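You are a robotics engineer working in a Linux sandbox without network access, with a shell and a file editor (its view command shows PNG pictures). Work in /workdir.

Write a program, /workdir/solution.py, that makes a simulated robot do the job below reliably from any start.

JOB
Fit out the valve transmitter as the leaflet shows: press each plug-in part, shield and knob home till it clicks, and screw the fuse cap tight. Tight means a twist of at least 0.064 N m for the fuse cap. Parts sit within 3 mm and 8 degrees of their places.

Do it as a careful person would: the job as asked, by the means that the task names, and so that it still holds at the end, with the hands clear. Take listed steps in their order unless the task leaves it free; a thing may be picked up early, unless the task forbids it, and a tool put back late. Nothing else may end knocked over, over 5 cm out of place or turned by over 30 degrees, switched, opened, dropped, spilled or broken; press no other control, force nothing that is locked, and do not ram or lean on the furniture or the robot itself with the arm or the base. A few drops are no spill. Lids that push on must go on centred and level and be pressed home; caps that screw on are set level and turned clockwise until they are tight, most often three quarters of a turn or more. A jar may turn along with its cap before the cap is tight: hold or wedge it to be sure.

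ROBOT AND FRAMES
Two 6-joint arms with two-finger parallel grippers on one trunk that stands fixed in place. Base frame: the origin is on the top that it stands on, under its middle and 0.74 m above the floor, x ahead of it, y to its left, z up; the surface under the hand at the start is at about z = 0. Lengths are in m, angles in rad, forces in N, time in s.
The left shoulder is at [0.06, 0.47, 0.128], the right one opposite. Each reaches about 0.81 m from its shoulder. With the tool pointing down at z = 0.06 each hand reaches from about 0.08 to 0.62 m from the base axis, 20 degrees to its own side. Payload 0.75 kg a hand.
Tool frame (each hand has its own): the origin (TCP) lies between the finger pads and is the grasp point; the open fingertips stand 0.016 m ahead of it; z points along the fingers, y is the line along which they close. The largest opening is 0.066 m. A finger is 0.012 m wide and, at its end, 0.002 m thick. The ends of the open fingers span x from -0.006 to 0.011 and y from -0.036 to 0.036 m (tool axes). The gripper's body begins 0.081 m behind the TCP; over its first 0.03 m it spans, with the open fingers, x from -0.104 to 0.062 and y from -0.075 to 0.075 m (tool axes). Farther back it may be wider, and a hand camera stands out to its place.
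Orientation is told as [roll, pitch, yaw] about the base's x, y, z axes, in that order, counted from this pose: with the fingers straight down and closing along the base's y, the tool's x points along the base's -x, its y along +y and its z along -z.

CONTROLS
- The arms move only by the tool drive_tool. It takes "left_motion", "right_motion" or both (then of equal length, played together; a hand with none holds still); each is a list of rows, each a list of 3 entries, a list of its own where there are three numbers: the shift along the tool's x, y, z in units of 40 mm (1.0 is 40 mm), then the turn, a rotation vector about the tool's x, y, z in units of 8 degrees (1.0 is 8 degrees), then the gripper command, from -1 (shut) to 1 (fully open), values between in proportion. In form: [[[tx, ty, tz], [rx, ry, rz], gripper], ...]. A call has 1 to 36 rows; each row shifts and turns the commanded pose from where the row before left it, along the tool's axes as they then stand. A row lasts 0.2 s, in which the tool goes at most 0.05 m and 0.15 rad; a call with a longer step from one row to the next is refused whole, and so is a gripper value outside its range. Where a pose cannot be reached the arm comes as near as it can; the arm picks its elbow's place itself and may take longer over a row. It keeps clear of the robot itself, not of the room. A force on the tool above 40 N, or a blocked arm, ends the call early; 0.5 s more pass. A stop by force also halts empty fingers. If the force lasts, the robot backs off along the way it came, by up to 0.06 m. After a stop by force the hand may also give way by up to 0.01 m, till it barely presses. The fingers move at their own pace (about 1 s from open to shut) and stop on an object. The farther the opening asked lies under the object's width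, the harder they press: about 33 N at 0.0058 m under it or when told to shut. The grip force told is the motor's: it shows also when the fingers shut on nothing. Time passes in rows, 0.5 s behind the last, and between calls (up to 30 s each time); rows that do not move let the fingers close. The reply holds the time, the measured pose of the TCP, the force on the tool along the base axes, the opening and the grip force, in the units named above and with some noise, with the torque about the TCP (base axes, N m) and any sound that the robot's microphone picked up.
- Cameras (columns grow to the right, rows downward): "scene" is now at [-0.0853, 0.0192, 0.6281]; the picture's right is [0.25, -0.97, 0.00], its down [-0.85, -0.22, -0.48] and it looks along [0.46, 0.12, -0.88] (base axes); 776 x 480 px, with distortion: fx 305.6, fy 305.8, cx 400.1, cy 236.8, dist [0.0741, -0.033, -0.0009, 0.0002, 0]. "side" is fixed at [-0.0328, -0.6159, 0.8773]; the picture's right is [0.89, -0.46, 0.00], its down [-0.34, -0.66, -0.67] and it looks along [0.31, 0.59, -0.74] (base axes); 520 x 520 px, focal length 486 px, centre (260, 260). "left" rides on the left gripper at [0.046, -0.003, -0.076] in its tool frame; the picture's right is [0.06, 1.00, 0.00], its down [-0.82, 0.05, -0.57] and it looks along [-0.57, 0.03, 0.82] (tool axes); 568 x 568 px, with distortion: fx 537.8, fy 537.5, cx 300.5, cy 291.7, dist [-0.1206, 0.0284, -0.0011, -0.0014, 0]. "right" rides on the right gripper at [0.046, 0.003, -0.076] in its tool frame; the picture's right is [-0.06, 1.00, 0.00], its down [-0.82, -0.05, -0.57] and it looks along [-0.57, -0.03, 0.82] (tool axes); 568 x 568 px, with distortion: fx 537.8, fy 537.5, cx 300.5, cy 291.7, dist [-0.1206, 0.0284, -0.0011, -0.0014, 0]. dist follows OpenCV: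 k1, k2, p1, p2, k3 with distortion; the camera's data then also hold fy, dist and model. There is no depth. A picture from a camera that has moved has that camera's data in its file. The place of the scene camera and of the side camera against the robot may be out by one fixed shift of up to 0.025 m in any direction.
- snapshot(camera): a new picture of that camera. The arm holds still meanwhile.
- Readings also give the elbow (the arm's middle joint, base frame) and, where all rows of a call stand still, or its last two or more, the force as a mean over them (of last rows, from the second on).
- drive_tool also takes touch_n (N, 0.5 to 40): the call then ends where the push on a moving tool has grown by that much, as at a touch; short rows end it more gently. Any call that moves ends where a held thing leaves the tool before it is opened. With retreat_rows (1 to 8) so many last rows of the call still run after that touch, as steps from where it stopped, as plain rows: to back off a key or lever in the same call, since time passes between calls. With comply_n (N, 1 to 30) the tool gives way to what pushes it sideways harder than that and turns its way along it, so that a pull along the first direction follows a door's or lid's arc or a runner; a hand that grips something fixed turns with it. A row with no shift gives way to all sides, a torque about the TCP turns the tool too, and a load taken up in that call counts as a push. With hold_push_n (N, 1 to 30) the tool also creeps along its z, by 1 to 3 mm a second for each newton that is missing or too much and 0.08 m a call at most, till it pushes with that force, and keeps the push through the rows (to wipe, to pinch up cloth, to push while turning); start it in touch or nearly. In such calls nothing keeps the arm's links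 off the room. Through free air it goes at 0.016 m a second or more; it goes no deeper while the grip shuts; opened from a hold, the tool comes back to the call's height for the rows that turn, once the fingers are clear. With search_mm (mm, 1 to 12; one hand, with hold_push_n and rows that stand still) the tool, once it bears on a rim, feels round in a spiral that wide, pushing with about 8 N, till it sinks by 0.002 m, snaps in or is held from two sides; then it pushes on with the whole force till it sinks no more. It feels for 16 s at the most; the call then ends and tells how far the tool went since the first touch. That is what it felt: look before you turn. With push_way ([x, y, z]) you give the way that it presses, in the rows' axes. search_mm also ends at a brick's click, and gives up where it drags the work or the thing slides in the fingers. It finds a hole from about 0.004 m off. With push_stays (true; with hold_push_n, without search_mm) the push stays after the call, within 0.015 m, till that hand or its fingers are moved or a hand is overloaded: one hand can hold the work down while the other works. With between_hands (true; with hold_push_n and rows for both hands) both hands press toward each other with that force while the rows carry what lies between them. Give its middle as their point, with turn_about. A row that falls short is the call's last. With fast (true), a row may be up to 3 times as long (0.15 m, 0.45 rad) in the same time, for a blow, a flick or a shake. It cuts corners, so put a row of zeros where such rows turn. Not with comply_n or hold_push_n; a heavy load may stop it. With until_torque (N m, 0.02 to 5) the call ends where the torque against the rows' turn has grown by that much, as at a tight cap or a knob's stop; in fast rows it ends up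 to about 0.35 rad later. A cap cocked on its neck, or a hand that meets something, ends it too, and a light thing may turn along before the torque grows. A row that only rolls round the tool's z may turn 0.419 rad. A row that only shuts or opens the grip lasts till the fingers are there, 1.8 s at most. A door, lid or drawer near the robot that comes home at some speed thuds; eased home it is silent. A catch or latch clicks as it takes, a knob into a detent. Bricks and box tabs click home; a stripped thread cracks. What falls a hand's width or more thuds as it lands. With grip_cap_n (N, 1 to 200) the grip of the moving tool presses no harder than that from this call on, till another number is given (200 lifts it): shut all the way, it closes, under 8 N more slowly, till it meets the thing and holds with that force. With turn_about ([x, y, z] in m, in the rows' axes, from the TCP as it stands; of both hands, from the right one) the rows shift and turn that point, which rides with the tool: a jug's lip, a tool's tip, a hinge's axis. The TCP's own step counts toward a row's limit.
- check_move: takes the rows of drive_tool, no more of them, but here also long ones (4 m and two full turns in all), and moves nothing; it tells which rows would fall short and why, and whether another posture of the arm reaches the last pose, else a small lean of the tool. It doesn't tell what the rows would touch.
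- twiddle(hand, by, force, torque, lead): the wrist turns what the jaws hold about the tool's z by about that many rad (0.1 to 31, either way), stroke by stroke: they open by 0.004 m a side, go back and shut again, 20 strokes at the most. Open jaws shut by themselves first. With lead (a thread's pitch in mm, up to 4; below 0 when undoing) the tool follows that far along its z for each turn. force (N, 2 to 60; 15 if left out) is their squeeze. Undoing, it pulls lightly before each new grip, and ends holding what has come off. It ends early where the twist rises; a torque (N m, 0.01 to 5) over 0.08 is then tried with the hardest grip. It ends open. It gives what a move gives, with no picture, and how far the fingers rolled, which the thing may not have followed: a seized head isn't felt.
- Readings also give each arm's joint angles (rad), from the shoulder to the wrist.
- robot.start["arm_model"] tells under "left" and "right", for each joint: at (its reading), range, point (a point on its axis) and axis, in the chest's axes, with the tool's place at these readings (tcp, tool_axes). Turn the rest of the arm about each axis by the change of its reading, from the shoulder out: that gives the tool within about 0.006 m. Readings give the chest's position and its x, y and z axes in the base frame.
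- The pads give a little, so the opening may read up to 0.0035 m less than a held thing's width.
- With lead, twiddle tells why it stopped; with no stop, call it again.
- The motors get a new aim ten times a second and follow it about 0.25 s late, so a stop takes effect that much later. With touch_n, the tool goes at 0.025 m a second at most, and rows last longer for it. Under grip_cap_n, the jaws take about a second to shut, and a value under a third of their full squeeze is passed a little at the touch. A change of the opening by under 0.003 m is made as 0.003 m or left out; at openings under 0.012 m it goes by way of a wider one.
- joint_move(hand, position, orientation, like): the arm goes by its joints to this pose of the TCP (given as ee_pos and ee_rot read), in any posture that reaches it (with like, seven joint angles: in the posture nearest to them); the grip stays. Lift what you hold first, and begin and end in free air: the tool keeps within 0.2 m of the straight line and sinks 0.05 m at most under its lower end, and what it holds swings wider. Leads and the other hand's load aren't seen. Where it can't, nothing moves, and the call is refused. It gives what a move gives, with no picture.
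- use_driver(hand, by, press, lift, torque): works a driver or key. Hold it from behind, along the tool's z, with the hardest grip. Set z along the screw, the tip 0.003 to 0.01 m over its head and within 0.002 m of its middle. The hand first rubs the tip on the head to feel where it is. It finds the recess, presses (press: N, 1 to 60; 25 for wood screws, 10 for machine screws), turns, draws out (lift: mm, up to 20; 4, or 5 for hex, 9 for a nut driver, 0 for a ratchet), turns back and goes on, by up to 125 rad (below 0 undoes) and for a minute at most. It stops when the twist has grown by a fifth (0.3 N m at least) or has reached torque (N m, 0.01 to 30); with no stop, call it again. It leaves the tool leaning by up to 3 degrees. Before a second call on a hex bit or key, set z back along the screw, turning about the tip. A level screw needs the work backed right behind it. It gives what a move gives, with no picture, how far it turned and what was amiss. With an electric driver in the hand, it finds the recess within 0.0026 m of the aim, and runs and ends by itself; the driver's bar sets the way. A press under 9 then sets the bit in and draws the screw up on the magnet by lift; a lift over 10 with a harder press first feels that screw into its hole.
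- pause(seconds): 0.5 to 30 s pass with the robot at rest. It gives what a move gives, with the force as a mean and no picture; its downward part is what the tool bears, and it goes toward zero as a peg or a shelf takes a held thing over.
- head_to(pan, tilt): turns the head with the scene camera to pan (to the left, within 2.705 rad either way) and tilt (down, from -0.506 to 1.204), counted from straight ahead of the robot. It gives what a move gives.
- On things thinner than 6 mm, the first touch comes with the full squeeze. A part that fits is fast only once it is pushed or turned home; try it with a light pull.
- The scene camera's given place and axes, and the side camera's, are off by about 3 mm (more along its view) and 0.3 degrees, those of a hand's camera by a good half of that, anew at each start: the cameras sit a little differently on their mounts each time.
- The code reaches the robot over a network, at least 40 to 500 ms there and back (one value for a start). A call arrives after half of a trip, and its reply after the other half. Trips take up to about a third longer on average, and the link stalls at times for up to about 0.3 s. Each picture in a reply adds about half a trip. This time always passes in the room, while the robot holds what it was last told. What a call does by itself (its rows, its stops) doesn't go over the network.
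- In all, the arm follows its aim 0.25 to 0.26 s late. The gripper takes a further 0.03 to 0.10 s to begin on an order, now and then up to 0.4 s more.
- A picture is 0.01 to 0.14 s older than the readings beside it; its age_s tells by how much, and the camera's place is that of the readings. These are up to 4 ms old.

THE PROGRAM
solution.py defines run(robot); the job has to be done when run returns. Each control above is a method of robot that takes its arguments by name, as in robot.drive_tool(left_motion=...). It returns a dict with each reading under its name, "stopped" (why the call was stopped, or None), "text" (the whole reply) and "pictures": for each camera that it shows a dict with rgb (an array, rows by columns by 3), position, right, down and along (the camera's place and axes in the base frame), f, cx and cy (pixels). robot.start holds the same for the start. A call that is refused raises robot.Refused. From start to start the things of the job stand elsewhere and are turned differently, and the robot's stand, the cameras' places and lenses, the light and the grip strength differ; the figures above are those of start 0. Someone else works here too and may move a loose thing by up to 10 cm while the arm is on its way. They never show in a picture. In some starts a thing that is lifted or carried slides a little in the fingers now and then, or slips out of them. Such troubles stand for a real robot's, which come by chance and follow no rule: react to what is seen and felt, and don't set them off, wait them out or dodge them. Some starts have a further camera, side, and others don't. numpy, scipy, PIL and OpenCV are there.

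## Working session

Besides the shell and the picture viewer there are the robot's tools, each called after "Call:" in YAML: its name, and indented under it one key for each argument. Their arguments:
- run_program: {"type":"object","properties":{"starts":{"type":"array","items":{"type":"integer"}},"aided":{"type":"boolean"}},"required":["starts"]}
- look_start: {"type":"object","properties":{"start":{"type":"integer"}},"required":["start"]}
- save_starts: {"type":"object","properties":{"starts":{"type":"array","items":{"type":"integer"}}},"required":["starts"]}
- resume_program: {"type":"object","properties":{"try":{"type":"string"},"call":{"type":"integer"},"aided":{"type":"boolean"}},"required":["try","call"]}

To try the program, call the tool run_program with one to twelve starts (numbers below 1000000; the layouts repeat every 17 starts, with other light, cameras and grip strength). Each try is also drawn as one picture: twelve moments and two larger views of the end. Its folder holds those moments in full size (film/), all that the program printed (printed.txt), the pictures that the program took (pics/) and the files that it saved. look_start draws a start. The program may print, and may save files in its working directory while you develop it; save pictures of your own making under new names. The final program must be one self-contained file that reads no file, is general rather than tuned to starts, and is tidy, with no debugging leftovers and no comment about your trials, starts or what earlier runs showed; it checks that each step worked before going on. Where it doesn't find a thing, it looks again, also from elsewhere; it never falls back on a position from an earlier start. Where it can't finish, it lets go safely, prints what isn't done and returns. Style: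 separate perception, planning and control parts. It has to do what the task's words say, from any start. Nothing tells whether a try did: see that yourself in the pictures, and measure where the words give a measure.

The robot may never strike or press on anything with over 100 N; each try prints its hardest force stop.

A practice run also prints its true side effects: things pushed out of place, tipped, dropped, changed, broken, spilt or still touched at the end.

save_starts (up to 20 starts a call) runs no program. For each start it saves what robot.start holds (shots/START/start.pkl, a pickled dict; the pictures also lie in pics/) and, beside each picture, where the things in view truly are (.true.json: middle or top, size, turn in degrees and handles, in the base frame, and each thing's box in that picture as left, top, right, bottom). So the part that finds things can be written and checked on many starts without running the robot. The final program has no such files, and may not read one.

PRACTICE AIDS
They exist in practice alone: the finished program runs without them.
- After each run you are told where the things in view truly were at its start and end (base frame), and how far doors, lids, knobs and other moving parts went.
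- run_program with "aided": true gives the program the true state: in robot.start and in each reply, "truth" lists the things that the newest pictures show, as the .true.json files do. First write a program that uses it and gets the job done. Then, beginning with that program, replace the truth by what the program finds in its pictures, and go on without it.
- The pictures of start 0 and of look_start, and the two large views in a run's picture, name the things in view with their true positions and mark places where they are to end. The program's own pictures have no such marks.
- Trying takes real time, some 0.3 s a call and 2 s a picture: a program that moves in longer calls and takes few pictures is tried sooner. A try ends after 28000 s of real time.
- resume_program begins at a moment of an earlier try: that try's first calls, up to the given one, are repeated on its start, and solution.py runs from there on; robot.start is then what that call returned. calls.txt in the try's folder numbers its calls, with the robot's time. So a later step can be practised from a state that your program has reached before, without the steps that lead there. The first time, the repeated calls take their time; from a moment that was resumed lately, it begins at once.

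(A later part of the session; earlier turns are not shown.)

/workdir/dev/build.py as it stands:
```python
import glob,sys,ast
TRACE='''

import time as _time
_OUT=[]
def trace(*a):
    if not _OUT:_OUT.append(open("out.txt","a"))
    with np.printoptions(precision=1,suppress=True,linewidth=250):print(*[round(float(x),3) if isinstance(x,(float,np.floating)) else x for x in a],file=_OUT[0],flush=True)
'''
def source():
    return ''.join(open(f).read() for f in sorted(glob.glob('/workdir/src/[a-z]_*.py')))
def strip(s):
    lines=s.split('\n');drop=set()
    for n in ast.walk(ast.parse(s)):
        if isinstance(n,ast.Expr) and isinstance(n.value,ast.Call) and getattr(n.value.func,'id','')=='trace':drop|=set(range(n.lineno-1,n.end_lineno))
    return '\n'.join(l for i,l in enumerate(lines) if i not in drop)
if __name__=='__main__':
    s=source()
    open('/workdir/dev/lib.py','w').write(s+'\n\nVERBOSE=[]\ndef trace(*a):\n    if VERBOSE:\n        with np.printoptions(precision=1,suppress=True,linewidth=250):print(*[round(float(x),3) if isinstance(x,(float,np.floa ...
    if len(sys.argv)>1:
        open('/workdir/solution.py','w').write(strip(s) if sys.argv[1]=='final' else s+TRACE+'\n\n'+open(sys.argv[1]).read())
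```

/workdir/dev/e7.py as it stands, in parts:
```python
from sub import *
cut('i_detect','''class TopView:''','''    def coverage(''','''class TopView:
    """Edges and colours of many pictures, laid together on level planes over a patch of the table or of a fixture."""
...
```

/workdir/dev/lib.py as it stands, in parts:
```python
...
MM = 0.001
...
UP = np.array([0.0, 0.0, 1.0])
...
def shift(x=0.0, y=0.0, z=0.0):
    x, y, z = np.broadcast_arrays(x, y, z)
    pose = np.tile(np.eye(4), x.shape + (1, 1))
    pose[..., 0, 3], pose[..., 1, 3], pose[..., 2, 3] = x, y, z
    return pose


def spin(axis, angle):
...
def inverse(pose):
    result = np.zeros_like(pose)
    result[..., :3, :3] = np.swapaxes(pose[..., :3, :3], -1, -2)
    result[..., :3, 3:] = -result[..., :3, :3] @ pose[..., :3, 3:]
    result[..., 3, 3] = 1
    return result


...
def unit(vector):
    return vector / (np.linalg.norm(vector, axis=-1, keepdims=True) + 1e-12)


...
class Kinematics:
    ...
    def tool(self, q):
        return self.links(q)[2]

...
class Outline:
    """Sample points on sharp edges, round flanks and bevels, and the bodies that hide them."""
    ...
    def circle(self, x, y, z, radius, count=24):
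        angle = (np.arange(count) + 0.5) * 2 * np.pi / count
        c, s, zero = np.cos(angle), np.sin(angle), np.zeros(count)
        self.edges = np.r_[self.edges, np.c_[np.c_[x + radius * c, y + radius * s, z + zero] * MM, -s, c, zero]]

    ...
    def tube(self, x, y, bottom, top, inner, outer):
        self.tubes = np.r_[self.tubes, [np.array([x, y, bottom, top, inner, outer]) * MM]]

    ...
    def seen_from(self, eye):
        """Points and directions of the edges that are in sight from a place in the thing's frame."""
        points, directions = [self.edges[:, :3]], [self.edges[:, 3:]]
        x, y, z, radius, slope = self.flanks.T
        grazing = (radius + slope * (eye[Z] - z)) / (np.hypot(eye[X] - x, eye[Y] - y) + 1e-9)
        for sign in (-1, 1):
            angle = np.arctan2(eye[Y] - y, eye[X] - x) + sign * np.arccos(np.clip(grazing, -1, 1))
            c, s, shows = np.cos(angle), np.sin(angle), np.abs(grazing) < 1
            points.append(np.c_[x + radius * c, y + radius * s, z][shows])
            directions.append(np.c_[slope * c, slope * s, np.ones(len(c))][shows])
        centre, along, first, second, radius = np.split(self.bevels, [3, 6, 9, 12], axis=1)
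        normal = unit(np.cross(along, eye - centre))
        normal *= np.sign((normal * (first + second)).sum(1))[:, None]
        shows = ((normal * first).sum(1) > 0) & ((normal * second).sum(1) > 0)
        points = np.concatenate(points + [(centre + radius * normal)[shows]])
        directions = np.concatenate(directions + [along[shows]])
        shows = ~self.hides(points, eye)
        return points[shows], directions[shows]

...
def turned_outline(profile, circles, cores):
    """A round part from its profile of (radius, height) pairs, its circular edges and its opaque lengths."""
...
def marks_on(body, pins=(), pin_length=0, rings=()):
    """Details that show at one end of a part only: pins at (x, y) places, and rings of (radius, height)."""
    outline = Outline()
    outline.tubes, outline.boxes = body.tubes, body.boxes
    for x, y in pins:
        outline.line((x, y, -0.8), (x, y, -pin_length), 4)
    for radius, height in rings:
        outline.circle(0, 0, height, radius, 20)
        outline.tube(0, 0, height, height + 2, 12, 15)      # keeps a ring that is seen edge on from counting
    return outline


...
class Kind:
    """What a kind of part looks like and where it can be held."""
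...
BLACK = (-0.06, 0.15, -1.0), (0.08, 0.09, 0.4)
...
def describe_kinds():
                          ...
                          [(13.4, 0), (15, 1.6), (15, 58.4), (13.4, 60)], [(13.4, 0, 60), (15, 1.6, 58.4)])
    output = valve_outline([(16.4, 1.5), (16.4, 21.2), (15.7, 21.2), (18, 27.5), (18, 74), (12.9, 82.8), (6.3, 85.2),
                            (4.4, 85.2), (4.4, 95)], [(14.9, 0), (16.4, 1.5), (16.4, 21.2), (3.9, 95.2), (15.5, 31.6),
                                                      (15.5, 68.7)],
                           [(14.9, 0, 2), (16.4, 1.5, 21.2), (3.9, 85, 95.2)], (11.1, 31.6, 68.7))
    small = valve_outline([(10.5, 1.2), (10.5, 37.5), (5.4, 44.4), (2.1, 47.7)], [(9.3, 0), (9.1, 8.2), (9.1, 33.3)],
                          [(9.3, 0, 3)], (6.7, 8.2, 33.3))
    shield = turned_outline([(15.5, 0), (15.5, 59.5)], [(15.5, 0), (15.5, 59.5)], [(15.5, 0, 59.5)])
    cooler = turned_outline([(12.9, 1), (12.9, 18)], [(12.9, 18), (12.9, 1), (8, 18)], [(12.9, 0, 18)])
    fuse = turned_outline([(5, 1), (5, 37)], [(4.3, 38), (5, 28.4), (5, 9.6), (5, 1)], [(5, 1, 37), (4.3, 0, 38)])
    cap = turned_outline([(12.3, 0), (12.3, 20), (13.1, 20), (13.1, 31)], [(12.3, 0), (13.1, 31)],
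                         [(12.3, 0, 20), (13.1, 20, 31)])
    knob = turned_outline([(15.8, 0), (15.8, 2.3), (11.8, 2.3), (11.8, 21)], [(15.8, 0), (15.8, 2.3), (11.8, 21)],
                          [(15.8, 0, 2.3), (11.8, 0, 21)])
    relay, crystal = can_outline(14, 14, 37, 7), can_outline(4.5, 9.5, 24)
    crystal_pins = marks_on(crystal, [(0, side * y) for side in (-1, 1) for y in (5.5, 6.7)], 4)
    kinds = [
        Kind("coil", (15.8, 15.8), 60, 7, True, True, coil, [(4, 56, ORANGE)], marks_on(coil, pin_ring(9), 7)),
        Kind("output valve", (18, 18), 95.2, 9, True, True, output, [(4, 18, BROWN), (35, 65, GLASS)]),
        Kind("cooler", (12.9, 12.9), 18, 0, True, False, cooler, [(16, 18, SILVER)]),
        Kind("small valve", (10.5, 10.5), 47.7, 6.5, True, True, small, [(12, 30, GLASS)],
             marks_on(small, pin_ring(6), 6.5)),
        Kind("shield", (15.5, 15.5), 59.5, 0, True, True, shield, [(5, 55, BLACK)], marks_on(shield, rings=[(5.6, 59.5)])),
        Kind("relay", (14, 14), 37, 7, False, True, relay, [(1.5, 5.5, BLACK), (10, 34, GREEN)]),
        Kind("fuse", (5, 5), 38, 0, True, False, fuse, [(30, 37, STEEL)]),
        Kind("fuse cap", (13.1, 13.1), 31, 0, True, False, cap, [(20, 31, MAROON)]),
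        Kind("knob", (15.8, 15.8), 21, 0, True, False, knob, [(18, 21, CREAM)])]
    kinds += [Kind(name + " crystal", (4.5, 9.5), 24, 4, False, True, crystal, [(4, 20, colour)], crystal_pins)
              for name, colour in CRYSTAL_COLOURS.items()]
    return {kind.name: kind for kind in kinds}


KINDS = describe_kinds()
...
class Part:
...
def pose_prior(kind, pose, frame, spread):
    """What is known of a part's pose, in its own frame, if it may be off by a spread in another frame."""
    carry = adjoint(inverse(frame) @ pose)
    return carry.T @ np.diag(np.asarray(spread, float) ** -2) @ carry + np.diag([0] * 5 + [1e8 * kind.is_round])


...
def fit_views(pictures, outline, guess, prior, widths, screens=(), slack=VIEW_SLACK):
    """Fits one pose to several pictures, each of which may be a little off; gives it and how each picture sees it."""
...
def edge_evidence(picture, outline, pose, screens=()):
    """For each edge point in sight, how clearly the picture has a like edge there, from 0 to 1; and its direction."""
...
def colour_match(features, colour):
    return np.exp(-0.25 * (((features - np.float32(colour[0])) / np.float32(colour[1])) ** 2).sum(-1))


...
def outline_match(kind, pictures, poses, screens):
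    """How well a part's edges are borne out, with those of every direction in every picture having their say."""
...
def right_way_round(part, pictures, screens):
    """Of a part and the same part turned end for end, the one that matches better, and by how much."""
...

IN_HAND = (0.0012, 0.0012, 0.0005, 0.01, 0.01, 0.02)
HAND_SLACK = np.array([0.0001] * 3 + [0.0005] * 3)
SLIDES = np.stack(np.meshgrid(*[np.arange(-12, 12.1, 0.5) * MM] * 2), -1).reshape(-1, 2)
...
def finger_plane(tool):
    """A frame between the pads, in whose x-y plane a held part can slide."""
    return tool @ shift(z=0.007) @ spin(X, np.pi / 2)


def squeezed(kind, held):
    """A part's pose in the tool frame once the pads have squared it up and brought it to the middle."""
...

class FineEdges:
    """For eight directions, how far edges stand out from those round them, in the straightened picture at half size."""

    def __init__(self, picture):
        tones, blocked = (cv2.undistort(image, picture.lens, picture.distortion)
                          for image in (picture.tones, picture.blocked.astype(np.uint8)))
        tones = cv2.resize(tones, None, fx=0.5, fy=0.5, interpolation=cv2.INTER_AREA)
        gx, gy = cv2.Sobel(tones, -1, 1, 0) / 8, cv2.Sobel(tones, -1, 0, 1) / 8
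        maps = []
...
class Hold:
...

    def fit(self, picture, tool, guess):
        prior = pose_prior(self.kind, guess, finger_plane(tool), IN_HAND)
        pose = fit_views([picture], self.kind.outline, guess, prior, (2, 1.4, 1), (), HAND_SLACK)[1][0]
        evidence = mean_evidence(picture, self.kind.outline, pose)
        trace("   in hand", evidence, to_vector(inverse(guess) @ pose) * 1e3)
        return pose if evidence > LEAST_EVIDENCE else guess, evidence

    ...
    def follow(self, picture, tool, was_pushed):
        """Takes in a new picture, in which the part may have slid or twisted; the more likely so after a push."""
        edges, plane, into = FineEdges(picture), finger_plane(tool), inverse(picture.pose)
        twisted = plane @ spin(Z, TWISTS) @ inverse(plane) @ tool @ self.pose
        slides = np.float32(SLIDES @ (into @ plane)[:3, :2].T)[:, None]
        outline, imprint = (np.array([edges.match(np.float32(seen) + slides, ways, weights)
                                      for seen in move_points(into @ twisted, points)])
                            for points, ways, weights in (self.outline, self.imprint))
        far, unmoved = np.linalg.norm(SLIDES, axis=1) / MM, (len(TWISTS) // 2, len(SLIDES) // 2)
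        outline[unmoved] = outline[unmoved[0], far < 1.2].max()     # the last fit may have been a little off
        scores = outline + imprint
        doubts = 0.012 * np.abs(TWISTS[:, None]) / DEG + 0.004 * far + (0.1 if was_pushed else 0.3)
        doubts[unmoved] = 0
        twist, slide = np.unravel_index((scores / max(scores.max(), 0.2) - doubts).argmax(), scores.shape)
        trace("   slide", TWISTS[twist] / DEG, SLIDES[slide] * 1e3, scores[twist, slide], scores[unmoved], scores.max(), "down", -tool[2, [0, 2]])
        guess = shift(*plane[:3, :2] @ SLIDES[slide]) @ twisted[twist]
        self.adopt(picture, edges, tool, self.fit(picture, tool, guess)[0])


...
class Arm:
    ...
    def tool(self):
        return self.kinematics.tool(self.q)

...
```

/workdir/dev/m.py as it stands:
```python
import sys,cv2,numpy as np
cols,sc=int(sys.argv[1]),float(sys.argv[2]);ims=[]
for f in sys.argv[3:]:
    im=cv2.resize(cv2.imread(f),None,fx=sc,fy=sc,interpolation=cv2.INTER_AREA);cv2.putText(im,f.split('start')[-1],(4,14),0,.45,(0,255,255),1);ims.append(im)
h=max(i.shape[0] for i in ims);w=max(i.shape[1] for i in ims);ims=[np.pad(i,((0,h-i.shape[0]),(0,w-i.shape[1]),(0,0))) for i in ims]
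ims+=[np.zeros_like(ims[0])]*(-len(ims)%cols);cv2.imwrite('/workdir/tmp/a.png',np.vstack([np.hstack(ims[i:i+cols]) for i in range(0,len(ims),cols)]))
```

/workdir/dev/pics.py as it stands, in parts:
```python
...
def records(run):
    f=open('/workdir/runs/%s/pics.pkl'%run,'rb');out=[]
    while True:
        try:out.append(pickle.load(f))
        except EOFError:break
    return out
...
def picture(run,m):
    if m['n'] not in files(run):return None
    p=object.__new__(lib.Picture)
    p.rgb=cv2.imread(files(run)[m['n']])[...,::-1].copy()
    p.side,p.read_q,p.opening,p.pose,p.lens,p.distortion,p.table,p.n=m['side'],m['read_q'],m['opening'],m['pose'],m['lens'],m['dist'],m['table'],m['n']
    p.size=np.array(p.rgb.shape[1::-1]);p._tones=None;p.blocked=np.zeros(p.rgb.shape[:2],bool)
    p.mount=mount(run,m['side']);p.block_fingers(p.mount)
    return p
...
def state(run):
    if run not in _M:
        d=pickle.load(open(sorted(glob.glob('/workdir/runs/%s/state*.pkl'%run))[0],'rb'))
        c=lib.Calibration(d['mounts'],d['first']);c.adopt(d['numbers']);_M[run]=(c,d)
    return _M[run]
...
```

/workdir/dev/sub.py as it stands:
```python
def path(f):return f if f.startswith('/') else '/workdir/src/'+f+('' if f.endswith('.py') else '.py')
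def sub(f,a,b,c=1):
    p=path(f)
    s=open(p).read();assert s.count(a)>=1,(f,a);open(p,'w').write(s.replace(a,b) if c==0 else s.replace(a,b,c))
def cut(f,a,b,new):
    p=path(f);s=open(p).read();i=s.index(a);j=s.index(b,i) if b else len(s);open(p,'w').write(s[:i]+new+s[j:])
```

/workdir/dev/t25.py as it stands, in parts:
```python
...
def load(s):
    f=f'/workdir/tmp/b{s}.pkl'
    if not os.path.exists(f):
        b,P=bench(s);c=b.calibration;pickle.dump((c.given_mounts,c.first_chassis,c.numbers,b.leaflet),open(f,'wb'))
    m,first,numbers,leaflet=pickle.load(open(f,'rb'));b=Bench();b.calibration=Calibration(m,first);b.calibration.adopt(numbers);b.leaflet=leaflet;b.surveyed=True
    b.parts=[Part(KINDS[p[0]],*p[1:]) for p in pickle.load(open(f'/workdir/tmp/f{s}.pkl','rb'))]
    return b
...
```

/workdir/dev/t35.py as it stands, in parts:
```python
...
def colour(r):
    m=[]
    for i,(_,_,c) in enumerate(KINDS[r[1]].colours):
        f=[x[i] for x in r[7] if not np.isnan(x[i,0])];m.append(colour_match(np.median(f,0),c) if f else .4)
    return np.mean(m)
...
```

```bash
cd /workdir; export OMP_NUM_THREADS=1; cat > tmp/e.py <<'E'
import sys;sys.path.insert(0,'dev')
from sub import *
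sub('e_parts','''turned_outline([(12.9, 1), (12.9, 18)], [(12.9, 18), (12.9, 1), (8, 18)], [(12.9, 0, 18)])''','''turned_outline([(13, 1), (13, 18.2)], [(13, 0), (13, 1.8), (13, 16.4), (13, 18.2), (8, 18.2)], [(13, 0, 18.2)])''')
sub('e_parts','Kind("cooler", (12.9, 12.9), 18, 0','Kind("cooler", (13, 13), 18.2, 0')
sub('c_outline','''        grazing = (radius + slope * (eye[Z] - z)) / (np.hypot(eye[X] - x, eye[Y] - y) + 1e-9)
''','''        aside = np.hypot(eye[X] - x, eye[Y] - y) + 1e-9
        grazing = (radius + slope * (eye[Z] - z)) / aside
        shows = (np.abs(grazing) < 1) & (aside > 0.35 * np.abs(eye[Z] - z))     # seen end on, a flank shrinks to nothing
''')
sub('c_outline','c, s, shows = np.cos(angle), np.sin(angle), np.abs(grazing) < 1','c, s = np.cos(angle), np.sin(angle)')
sub('j_hold','''IN_HAND = (0.0012, 0.0012, 0.0005, 0.01, 0.01, 0.02)
''','''IN_HAND = (0.0012, 0.0012, 0.0005, 0.01, 0.01)
FIRM_TWIST, LOOSE_TWIST = 0.005, 0.02
''')
sub('j_hold','''    def fit(self, picture, tool, guess):
        prior = pose_prior(self.kind, guess, finger_plane(tool), IN_HAND)
''','''    def fit(self, picture, tool, guess, is_disturbed=False):
        twist = LOOSE_TWIST if is_disturbed or self.kind.name == "output valve" else FIRM_TWIST     # which is heavy
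        prior = pose_prior(self.kind, guess, finger_plane(tool), (*IN_HAND, twist))
''')
sub('j_hold','self.fit(picture, tool, guess)[0])','self.fit(picture, tool, guess, was_pushed or (twist, slide) != unmoved)[0])')
sub('i_detect','''    return np.exp(-0.25 * (((features - np.float32(colour[0]))''','''    features = np.maximum(features, np.float32((-9, -9, BLACK[0][2] - 0.2)))
    return np.exp(-0.25 * (((features - np.float32(colour[0]))''')
E
python tmp/e.py; python dev/build.py dev/job.py; awk '/^STEP 8/{f=1} /^STEP 9/{f=0} f' runs/041_start19/out.txt | grep -v "^travel\|settle\|track\|sink" | cut -c1-150 | sed 's/  */ /g' | head -48;  awk '/^STEP 9/{f=1} /^STEP 10/{f=0} f' runs/041_start50/out.txt | grep -v "^travel\|settle\|track\|sink\|chassis\|hover" | cut -c1-150 | sed 's/  */ /g' | head -70
```

```text
STEP 8 shield #466 clicks 0
 way round shield 0.496 1.139 1.134
 examine shield 1.139 2
 way round shield 0.408 1.215 1.219
 examine shield 1.215 2
 way round shield -0.409 1.197 1.188
 examine shield 1.188 2
MOVE #480 t=1215.1 shield lying [ 477.6 -186.6 16.3] right tau 40 [ 6. 0. 59.4] -> fitted [341.2 6.1 50. ] cost 12.339 47.0 47.0 cpu 232
 before grasp 0.748 1.06 [ 0.6 -0.3 -0.3 -1.6 -2.3 -0. ]
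 TRUE pre #482 [ 1.1 1.3 -0.8] (90, 173.0) 89.802
 way round shield 0.175 1.06 1.062
 shut 30.0 31.0 [-0. 0.2 -0.9] [-0.1 -0. -1. ]
 in hand 0.462 [-0.2 -0.3 -0.2 -2.6 8.1 0. ]
 in hand 0.475 [-0.5 -0.2 0.2 -3.3 10.3 0. ]
 TRUE ref #491 [ -3. -27.5 -0.6] (90, -8.0) 89.201
 slide 0.0 [0. 0.] 0.456 0.456 0.456 down [0.8 0.6]
 in hand 0.528 [-0.2 -0.2 0. -2.1 6.2 0. ]
 TRUE held #493 [ -3.9 -27.5 -1.5] (90, -9.0) 88.949
 slide 0.0 [0. 0.] 0.318 0.318 0.318 down [-0.6 0.8]
 in hand 0.462 [ 0. 0. 0.2 0. -3.2 0. ]
 TRUE held #495 [ 1.2 2.5 29.2] (1, -169.0) 0.163
 chassis [-0.4 0. ] 0.689 171
 hover [-0.4 -0.2 19.2 -1.7 0.6 2.5]
 OUTCOME astray [341.2 6.1 50. ]
 slide 0.0 [0. 0.] 0.423 0.423 0.423 down [-0.6 0.8]
 in hand 0.57 [ 0. 0. -0.4 -0.1 1.8 0. ]
 TRUE held #513 [ 0.5 1.4 29.2] (1, 11.0) 0.295
 let go
TROUBLE the shield does not go in
 way round shield 0.617 0.536 0.576
 examine shield 0.536 2
MOVE #524 t=1320.7 shield standing [ 277.6 -512. 29.9] right tau -25 [ 1. 0. 53.5] -> fitted [341.2 6.1 50. ] cost 10.47 47.0 47.0 cpu 251
 before grasp 0.73 0.562 [ 0.7 -0.4 0.1 -0.6 -2.4 -0. ]
 TRUE pre #526 [ 2. 2.4 -0.1] (0, 13.0) 0.139
 shut 29.4 31.0 [-0.1 -0. 0. ] [ 0.1 -0. 0. ]
 in hand 0.635 [ 0.2 0.1 0.2 1.9 -3. 0. ]
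 in hand 0.636 [ 0.1 0.1 0.2 1.9 -2.9 0. ]
 TRUE ref #535 [ 1.9 2.4 -0.2] (0, 13.0) 0.318
 slide 0.0 [0. 0.] 0.527 0.527 0.527 down [0.4 0.9]
 in hand 0.642 [-0.2 0. 0.1 1.3 -0.1 -0. ]
 TRUE held #537 [ 0.9 1.9 -0.3] (0, 13.0) 0.296
 slide 0.0 [0. 0.] 0.416 0.416 0.416 down [0.4 0.9]
 in hand 0.62 [-0.5 -0. -0. 0.7 4.4 -0. ]
 TRUE held #539 [ 0.3 1.4 -0.5] (0, 178.0) 0.176
 chassis [0.3 0.3] 0.811 132
 hover [ 0.9 0.3 20.1 -1.4 -0.5 1.6]
 OUTCOME silent [341.2 6.1 50. ]
 slide 0.0 [ 0. -0.5] 0.44 0.388 0.44 down [0.4 0.9]
STEP 9 shield #486 clicks 0
MOVE #486 t=1106.8 shield lying [120.1 -93.1 15.4] right tau -65 [-9. 0. 65.4] -> fitted [345. 6.3 50. ] cost 16.492 47.0 47.0 cpu 192
 before grasp 0.649 0.912 [ 0.9 -0.6 -0.5 0. 0.2 -0.1]
 TRUE pre #490 [-1.5 -0.6 1.4] (90, -100.0) 89.733
 shut 29.3 31.0 [ 0. -0.5 -0.4] [0.1 0.9 0.6]
 in hand 0.461 [-0.2 0.2 -0.5 2.8 1. 0. ]
 in hand 0.588 [-1.3 0.2 0.2 2.9 6.8 0. ]
 TRUE ref #500 [-1.6 -0.4 0.3] (90, -159.0) 90.066
 slide 0.0 [-3. 6.5] 0.384 -0.018 0.387 down [-0.4 0.9]
 in hand 0.659 [ 1.2 -0.3 0.3 -2.2 -8.6 -0. ]
 TRUE held #502 [-2.3 -1. -1.3] (86, 113.0) 89.263
 ADAPT [ 4.3 0.1 -6.4 2.6 7.1 0.4]
 slide 0.0 [0. 0.] 0.358 0.358 0.367 down [0.9 0.4]
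 in hand 0.653 [ 0.6 -0. 0. -1.2 -5.9 0. ]
 TRUE held #504 [-3.7 1.6 0. ] (4, -132.0) 0.749
 OUTCOME silent [345. 6.3 50. ]
 slide 0.0 [-2.5 3. ] 0.263 0.203 0.272 down [0.9 0.4]
 in hand 0.645 [-0.5 0.9 -0.3 9.2 -0.2 0. ]
 TRUE held #528 [-2.1 0.2 0.5] (5, -71.0) 0.49
 ADAPT [ 2. -0.4 -2.6 4. 0.2 -8.3]
 slide 0.0 [0. 0.] 0.389 0.389 0.401 down [0.9 0.4]
 in hand 0.672 [-0.1 0. -0.2 2. -3. -0. ]
 TRUE held #530 [-3. 1.1 0.7] (5, -132.0) 0.059
 OUTCOME blocked [344.5 -51.7 50. ]
 slide 0.0 [0. 0.] 0.439 0.439 0.439 down [0.9 0.4]
 in hand 0.667 [ 0.2 0.1 0.2 2.1 -4.3 -0. ]
 TRUE held #546 [-2.7 1.2 0.2] (5, -132.0) 0.278
 OUTCOME blocked [344.5 -51.7 50. ]
 slide 1.5 [-0.5 -1. ] 0.412 0.274 0.412 down [0.9 0.4]
 in hand 0.67 [-0.4 -0.1 -0.1 0.1 0.6 -0. ]
 TRUE held #564 [-2.8 0.7 -0.3] (3, -132.0) 1.203
 OUTCOME blocked [344.5 -51.7 50. ]
 slide 0.0 [-0.5 -1. ] 0.395 0.271 0.395 down [0.9 0.5]
 in hand 0.666 [-0.7 -0.2 0. -1.8 3.9 -0. ]
 TRUE held #581 [-3.1 1. -0.9] (0, -133.0) 0.062
 STOPPED stopped in row 3 (right hand): the force on the tool passed its limit at 40 N (the readings are from after the stop); the commanded pose is
 OUTCOME silent [344.5 -51.7 50. ]
 let go
 press right [[-85.7 -49.3 15.1]
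 [-48.5 87. 8.6]
 [-17.4 0. -98.5]]
 press 0 [ 0.4 0.3 0.9 4.8 -4.2 -2.5] [1.2 0.9 1.7]
 press 6 [ 0.5 0.4 0.1 3.9 -2.4 -2.5] [-1.4 -1.2 7.1]
 press 12 [ 0.5 0.3 -0. 6.5 -3.3 -2.1] [ 4. 6.5 17.1]
 press 18 [ 0.5 0.2 -0.1 8.8 -5.4 -1.8] [ 6.4 9.5 22.8]
 press 24 [ 0.5 0.1 -0.2 9.7 -7.2 -1.8] [ 7.8 12.6 30.1]
 STOPPED stopped in row 3 (right hand): the force on the tool passed its limit at 40 N (the readings are from after the stop); the commanded pose is
MOVE #616 t=1356.9 shield racked [344.5 -51.7 79.8] left tau -25 [ 1. 0. 53.5] -> standing [445.1 507.5 0. ] cost 21.253 47.0 47.0 cpu 221
TROUBLE there is no view of the shield
MOVE #616 t=1356.9 shield racked [344.5 -51.7 79.8] right tau -25 [ 2. 0. 59.4] -> standing [ 357.3 -451.8 0. ] cost 21.43 47.0 47.0 cpu 233
 before grasp 0.737 0.664 [ 1.1 0.1 0.1 -2.4 -6.9 0. ]
 TRUE pre #619 [-3. 1. 0.2] (0, -121.0) 0.42
 shut 29.3 31.0 [ 0.3 0. -0.3] [ 0.3 0. -0.2]
 in hand 0.589 [ 0.4 -0.1 0.2 0.3 -1.9 -0. ]
 in hand 0.59 [ 0.4 -0.1 0.2 0.4 -1.9 -0. ]
 TRUE ref #629 [-3.5 1. -0.1] (0, -121.0) 0.509
 slide 0.0 [0. 0.] 0.468 0.468 0.468 down [0.4 0.9]
 in hand 0.684 [-0.7 0.1 0.3 0.3 5.3 0. ]
 TRUE held #631 [-2.3 1.5 -1.2] (0, -122.0) 0.208
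 slide 0.0 [0. 0.] 0.559 0.559 0.559 down [0.4 0.9]
 in hand 0.709 [-0. -0. -0.1 -0.7 -0.4 -0. ]
 TRUE held #633 [ 0.5 1.8 -0.5] (0, 134.0) 0.153
 let go
 way round shield 0.637 0.59 0.595
 examine shield 0.59 2
MOVE #645 t=1435.0 shield standing [ 357.3 -450.7 30.1] right tau -25 [ 1. 0. 53.5] -> fitted [345. 6.3 50. ] cost 10.445 47.0 47.0 cpu 244
 before grasp 0.741 0.844 [ 0.1 0.1 0.1 0.4 -1.5 0. ]
 TRUE pre #648 [ 0.8 1.6 -0.2] (0, 134.0) 0.171
 shut 29.9 31.0 [-0.6 0. -0.1] [-0.4 0.2 0.1]
 in hand 0.645 [ 0.1 -0.2 -0.1 -3.2 -0.7 -0. ]
```

```bash
cd /workdir/runs/041_start19; python /workdir/dev/m.py 4 0.75 o0482_pre.jpg o0491_ref.jpg o0493_held.jpg o0495_held.jpg ../041_start50/o0490_pre.jpg ../041_start50/o0500_ref.jpg ../041_start50/o0502_held.jpg ../041_start50/o0504_held.jpg; awk '/^MOVE #480/{f=1} /TRUE held #493/{f=0} f' out.txt | grep "travel\|settle" | cut -c1-120; sed -n '482,491p' calls.txt | cut -c1-150
```

```text
travel right 3 None [-1.   6.4 -3.7 -0.2  1.  -6.5]
travel right 2 None [-0.4  5.1  2.2  0.4 -1.2 -4.8]
   settle [-0.5  0.7 -0.5 -0.3 -0.1  3.2] [ 1.7  1.4 -0.6 -0.4  0.5 -1.5]
   settle [-0.   0.2 -0.9 -0.1  3.6 -0.1] [ 0.2  3.  -1.9 -0.7  1.3  2.6]
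482 1229.6 s snapshot
483 1231.5 s drive_tool
484 1233.5 s drive_tool
485 1234.5 s joint_move
486 1236.2 s drive_tool
487 1238.4 s drive_tool
488 1240.4 s drive_tool
489 1242.6 s drive_tool
490 1244.0 s drive_tool
491 1244.2 s snapshot
```

View /workdir/tmp/a.png

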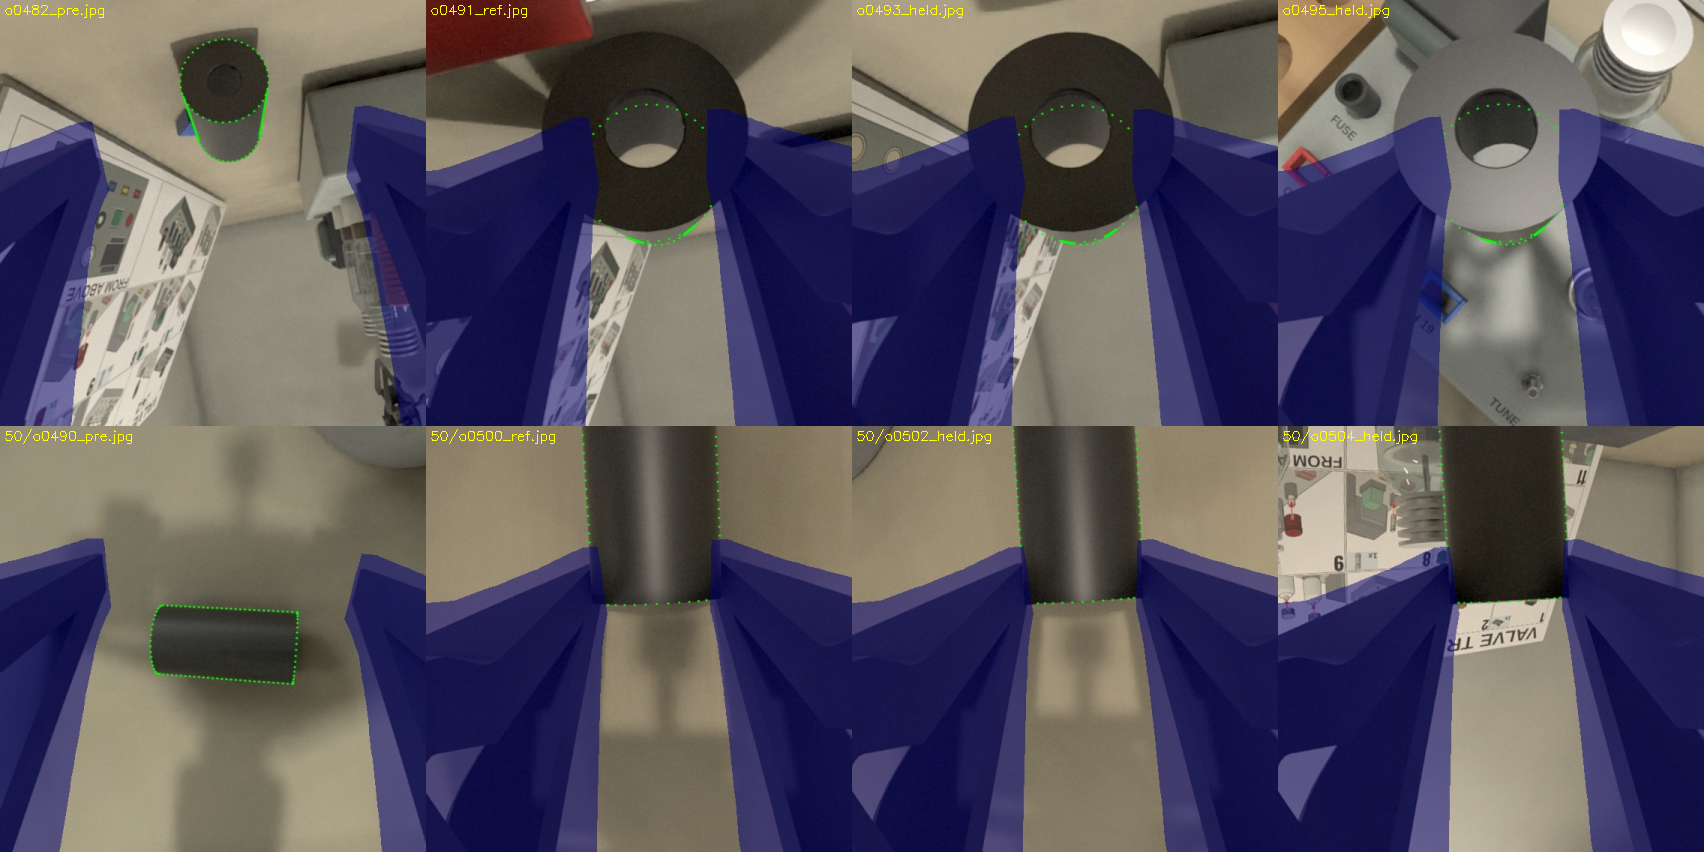

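```bash
cd /workdir; export OMP_NUM_THREADS=1 OPENBLAS_NUM_THREADS=1; cat > dev/t64.py <<'E'
# score along the horizontal of the finger plane, in the picture at the grasp
import sys,glob,re,pickle;sys.path.insert(0,'/workdir/dev')
import numpy as np,lib,pics
from lib import *
lib.trace=lambda *a:None
D=np.arange(-45,45.1,1.0);out=[]
for d in sorted(glob.glob('/workdir/runs/03[5-9]*')+glob.glob('/workdir/runs/04[1-9]*'))[int(sys.argv[1])::2]:
    run=d.split('/')[-1]
    try:R=pics.records(run);pics.state(run)
    except Exception:continue
    for i,(m,tag,W,name,T) in enumerate(R):
        if tag!='ref' or R[i-1][1]!='pre':continue
        p=pics.picture(run,m)
        if p is None:continue
        k=KINDS[name];tool=p.pose@inverse(p.mount);h=object.__new__(Hold);h.kind=k
        pose=max((h.fit(p,tool,g) for g in (tool@squeezed(k,inverse(tool)@R[i-1][2][0]),W[0])),key=lambda f:f[1])[0];way=unit(np.cross(tool[:3,Y],UP))
        P=[shift(*way*x*MM)@pose for x in D]
        out.append((run,m['n'],name,abs(pose[2,2])>.7,np.array([outline_match(k,[p],[q],()) for q in P])))
pickle.dump(out,open('/workdir/tmp/t64_%s.pkl'%sys.argv[1],'wb'))
E
(timeout 560 python dev/t64.py 0 & timeout 560 python dev/t64.py 1; wait); cat > dev/t64b.py <<'E'
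import pickle,numpy as np,collections
A=sum((pickle.load(open('/workdir/tmp/t64_%d.pkl'%i,'rb')) for i in (0,1)),[]);by=collections.defaultdict(list)
for r in A:by[(r[2].split()[-1] if 'crystal' in r[2] else r[2],r[3])].append(r)
for k,R in by.items():
    S=np.array([r[4] for r in R]);own=S[:,44:47].max(1);far=np.c_[S[:,:41],S[:,50:]].max(1);ratio=far/own
    det=np.array([own/S[:,j-1:j+2].max(1) for j in list(range(15,36,2))+list(range(55,76,2))]).ravel()
    print(k,len(R),'own %.2f/%.2f'%(own.min(),np.median(own)),'far/own',np.percentile(ratio,[50,90,100]).round(2),'detect',np.percentile(det,[5,25,50]).round(2),[(r[0],r[1],round(x,2),int(r[4].argmax()-45)) for r,x in zip(R,ratio) if x>1.15])
E
python dev/t64b.py
```

```text
('coil', np.False_) 29 own 0.29/0.40 far/own [1.15 1.26 1.43] detect [0.87 1.14 1.75] [('035_start21', 151, np.float64(1.19), -27), ('037_start26', 140, np.float64(1.21), -20), ('037_start38', 148, np.float64(1.15), -27), ('039_start41', 126, np.float64(1.43), -22), ('039_start41', 152, np.float64(1.32), -18), ('039_start41', 178, np.float64(1.24), -18), ('041_start50', 130, np.float64(1.18), -29), ('035_start22', 127, np.float64(1.18), -9), ('035_start31', 119, np.float64(1.2), -9), ('037_start25', 126, np.float64(1.16), -7), ('037_start39', 116, np.float64(1.22), -9), ('039_start34', 147, np.float64(1.19), -7), ('039_start56', 123, np.float64(1.23), -9), ('041_start18', 165, np.float64(1.36), -18), ('041_start37', 127, np.float64(1.22), -27)]
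('output valve', np.False_) 57 own 0.27/0.51 far/own [0.47 0.77 1.02] detect [1.43 2.6  3.64] []
('cooler', np.True_) 42 own 0.20/0.44 far/own [0.46 0.6  0.65] detect [2.62 3.49 4.64] []
('small valve', np.False_) 77 own 0.19/0.39 far/own [0.65 1.07 1.43] detect [1.1  1.79 2.82] [('037_start38', 369, np.float64(1.25), -9), ('037_start48', 323, np.float64(1.17), -7), ('037_start25', 291, np.float64(1.43), -8), ('041_start82', 326, np.float64(1.3), -7)]
('shield', np.False_) 75 own 0.20/0.47 far/own [0.53 0.84 1.36] detect [1.47 2.41 3.45] [('041_start19', 491, np.float64(1.36), -32)]
('relay', np.False_) 29 own 0.36/0.51 far/own [0.85 1.   1.24] detect [1.35 2.15 3.31] [('039_start56', 655, np.float64(1.24), 5)]
('fuse', np.True_) 16 own 0.11/0.38 far/own [0.55 0.75 1.37] detect [1.81 2.82 4.17] [('039_start30', 778, np.float64(1.37), -9)]
('fuse cap', np.True_) 17 own 0.29/0.39 far/own [0.26 0.38 0.42] detect [3.61 5.4  7.55] []
('crystal', np.False_) 78 own 0.09/0.33 far/own [0.41 0.73 2.12] detect [2.16 3.97 5.64] [('039_start41', 805, np.float64(1.22), 5), ('041_start50', 1022, np.float64(2.12), 5)]
('crystal', np.True_) 47 own 0.15/0.27 far/own [0.61 1.16 1.32] detect [1.93 3.08 4.83] [('037_start26', 918, np.float64(1.17), 5), ('041_start99', 1013, np.float64(1.32), 4), ('037_start25', 811, np.float64(1.24), 5), ('039_start56', 989, np.float64(1.2), 4), ('041_start82', 955, np.float64(1.21), 4)]
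('knob', np.True_) 36 own 0.10/0.37 far/own [0.32 0.45 1.59] detect [3.15 4.97 6.53] [('035_start27', 1065, np.float64(1.59), -3)]
('shield', np.True_) 5 own 0.45/0.52 far/own [0.3  0.43 0.44] detect [3.15 5.83 7.77] []
```

```bash
cd /workdir; export OMP_NUM_THREADS=1 OPENBLAS_NUM_THREADS=1; cat > dev/t65.py <<'E'
# shield ends: ring evidence at the true top and at the true foot against the angle of view
import sys,glob,re,pickle;sys.path.insert(0,'/workdir/dev')
import numpy as np,lib,pics
from lib import *
lib.trace=lambda *a:None
K=KINDS['shield'];out=[]
def ring(r):
    o=Outline();o.circle(0,0,59.5,r,20 if r<10 else 40);return o
RING,RIM=ring(5.6),ring(13.6)
for d in sorted(glob.glob('/workdir/runs/03[5-9]*')+glob.glob('/workdir/runs/04[1-9]*')):
    run=d.split('/')[-1]
    try:R=pics.records(run);pics.state(run)
    except Exception:continue
    for i,(m,tag,W,name,T) in enumerate(R):
        if name!='shield' or tag not in('examine','pre','ref','held'):continue
        if run=='041_start18' and (m['n'] in(421,423) or m['n']>575) or run=='041_start19' and 490<m['n']<520:continue
        p=pics.picture(run,m)
        if p is None:continue
        pose=W[0]
        if tag=='examine':pose=fit_views([p],K.outline,pose,pose_prior(K,pose,pose,[.001]*3+[.01]*3),(1.2,.8))[1][0]
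        for top,P in((1,pose),(0,pose@shift(z=.0595)@spin(X,np.pi))):
            eye=(inverse(P)@p.pose[:,3])[:3]-(0,0,.0595);el=np.degrees(np.arcsin(unit(eye)[2]))
            if el<3:continue
            e=edge_evidence(p,RING,P)[0];f=edge_evidence(p,RIM,P)[0]
            if len(e):out.append((run,m['n'],tag,top,el,len(e),e.mean(),len(f),f.mean() if len(f) else 0,abs(P[2,2])>.7))
pickle.dump(out,open('/workdir/tmp/t65.pkl','wb'))
for lo,hi in((3,10),(10,15),(15,20),(20,30),(30,45),(45,91)):
  for top in(1,0):
    S=[o for o in out if lo<=o[4]<hi and o[3]==top and o[5]>=8]
    if S:print(lo,hi,'top ' if top else 'foot',len(S),'ring',np.percentile([o[6] for o in S],[0,5,25,50,75,95,100]).round(2),'rim',np.percentile([o[8] for o in S],[0,25,50,75,100]).round(2))
print([(o[0],o[1],o[2],int(o[4]),o[5],round(o[6],2)) for o in out if o[4]>20 and o[5]>=8 and (o[6]<.25 if o[3] else o[6]>.15)])
E
timeout 570 python dev/t65.py | sed 's/np.float64//g'
```

```text
3 10 top  28 ring [0.54 0.65 0.79 0.82 0.86 0.91 0.93] rim [0.28 0.47 0.62 0.69 0.79]
3 10 foot 1 ring [0.4 0.4 0.4 0.4 0.4 0.4 0.4] rim [0.77 0.77 0.77 0.77 0.77]
10 15 top  28 ring [0.68 0.77 0.81 0.83 0.84 0.87 0.92] rim [0.14 0.39 0.42 0.46 0.68]
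10 15 foot 3 ring [0.31 0.32 0.32 0.33 0.36 0.38 0.39] rim [0.76 0.77 0.79 0.81 0.82]
15 20 top  8 ring [0.73 0.73 0.78 0.85 0.86 0.88 0.88] rim [0.18 0.26 0.34 0.43 0.5 ]
15 20 foot 2 ring [0.08 0.08 0.1  0.11 0.13 0.14 0.15] rim [0.69 0.71 0.73 0.75 0.77]
20 30 top  11 ring [0.69 0.7  0.76 0.84 0.86 0.89 0.9 ] rim [0.05 0.32 0.35 0.42 0.47]
20 30 foot 17 ring [0.   0.01 0.02 0.06 0.09 0.24 0.83] rim [0.09 0.48 0.54 0.63 0.71]
30 45 top  75 ring [0.07 0.5  0.74 0.83 0.88 0.93 0.95] rim [0.   0.03 0.07 0.11 0.44]
30 45 foot 46 ring [0.   0.01 0.03 0.07 0.12 0.19 0.21] rim [0.16 0.4  0.46 0.5  0.84]
45 91 top  182 ring [0.01 0.33 0.47 0.63 0.74 0.84 0.93] rim [0.   0.02 0.03 0.06 0.57]
45 91 foot 14 ring [0.01 0.01 0.04 0.06 0.1  0.13 0.17] rim [0.06 0.09 0.12 0.3  0.78]
[('035_start21', 468, 'examine', 40, 20, np.float32(0.13)), ('035_start22', 450, 'examine', 40, 20, np.float32(0.07)), ('037_start25', 382, 'examine', 39, 20, np.float32(0.21)), ('037_start26', 381, 'examine', 24, 20, np.float32(0.83)), ('037_start26', 505, 'pre', 57, 13, np.float32(0.01)), ('037_start26', 514, 'ref', 73, 20, np.float32(0.11)), ('037_start26', 516, 'held', 73, 20, np.float32(0.12)), ('037_start26', 519, 'held', 73, 20, np.float32(0.1)), ('037_start26', 526, 'held', 72, 20, np.float32(0.09)), ('037_start26', 535, 'held', 67, 20, np.float32(0.1)), ('037_start26', 537, 'held', 66, 20, np.float32(0.06)), ('037_start38', 449, 'examine', 41, 20, np.float32(0.19)), ('039_start34', 400, 'examine', 39, 20, np.float32(0.17)), ('039_start56', 591, 'ref', 67, 20, np.float32(0.21)), ('039_start56', 593, 'held', 67, 20, np.float32(0.21)), ('041_start46', 381, 'examine', 40, 20, np.float32(0.15)), ('041_start50', 393, 'examine', 37, 20, np.float32(0.19)), ('041_start82', 546, 'held', 46, 20, np.float32(0.17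))]
```

```bash
cd /workdir; export OMP_NUM_THREADS=1 OPENBLAS_NUM_THREADS=1; cat > tmp/e.py <<'E'
import sys;sys.path.insert(0,'dev')
from sub import *
sub('e_parts','''        outline.tube(0, 0, height, height + 2, 12, 15)      # keeps a ring that is seen edge on from counting
''','')
sub('e_parts','''shield, [(5, 55, BLACK)], marks_on(shield, rings=[(5.6, 59.5)])),''','''shield, [(5, 55, BLACK)],
             marks_on(shield, rings=[(5.6, 59.5), (13.6, 0)])),''')
sub('j_hold','''class FineEdges:''','''def is_gripped_amiss(kind, picture, tool, pose):
    """Whether a part that has just been gripped looks to be well away from a pose, along the gap between the fingers."""
    way, steps = unit(np.cross(tool[:3, Y], UP)), np.arange(-45, 46)
    scores = np.array([outline_match(kind, [picture], [shift(*step * MM * way) @ pose], ()) for step in steps])
    return scores[np.abs(steps) >= 10].max() > 1.25 * scores[np.abs(steps) <= 1].max()


class FineEdges:''')
E
python tmp/e.py; python dev/build.py dev/job.py; cat > dev/t66.py <<'E'
import sys,glob,re,pickle;sys.path.insert(0,'/workdir/dev')
import numpy as np,lib,pics
from lib import *
lib.trace=lambda *a:None
K=KINDS['shield'];L=[]
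for d in sorted(glob.glob('/workdir/runs/03[5-9]*')+glob.glob('/workdir/runs/04[1-9]*')):
    run=d.split('/')[-1]
    try:R=pics.records(run);pics.state(run)
    except Exception:continue
    G=[]
    for m,tag,W,name,T in R:
        if name=='shield' and tag=='examine':
            if G and np.allclose(G[-1][0],W[0]):G[-1][1].append(m)
            else:G.append((W[0],[m]))
    for pose,ms in G:
        P=[pics.picture(run,m) for m in ms]
        if any(p is None for p in P):continue
        post='lying' if abs(pose[2,2])<.5 else 'standing' if pose[2,2]>0 else 'upside down'
        part,lead=right_way_round(Part(K,pose,post),P,());L.append(lead)
        if lead<.25 or part.score<.9:print(run,ms[0]['n'],len(ms),post,round(lead,2),round(part.score,2))
print(len(L),np.percentile(L,[10,50]))
E
timeout 570 python dev/t66.py
```

```text
035_start21 466 2 lying -0.38 1.26
035_start22 450 2 lying 0.14 0.7
035_start27 462 2 lying 0.16 1.17
035_start27 466 2 lying 0.1 1.16
037_start26 379 2 lying -0.2 1.16
037_start26 546 2 upside down 0.66 0.7
037_start48 403 2 lying 0.2 1.17
039_start34 404 2 lying 0.21 1.18
039_start34 408 2 lying 0.22 1.27
039_start41 438 2 lying 0.2 1.18
041_start18 421 2 lying -0.17 1.07
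041_start18 648 2 upside down 0.49 0.7
041_start19 522 2 standing 0.7 0.69
041_start37 390 2 lying 0.24 1.11
041_start37 394 2 lying 0.26 0.9
041_start37 546 2 standing 0.73 0.89
041_start50 643 2 standing 0.7 0.69
041_start82 422 2 lying 0.18 1.24
66 [0.18974468 0.37762916]
```

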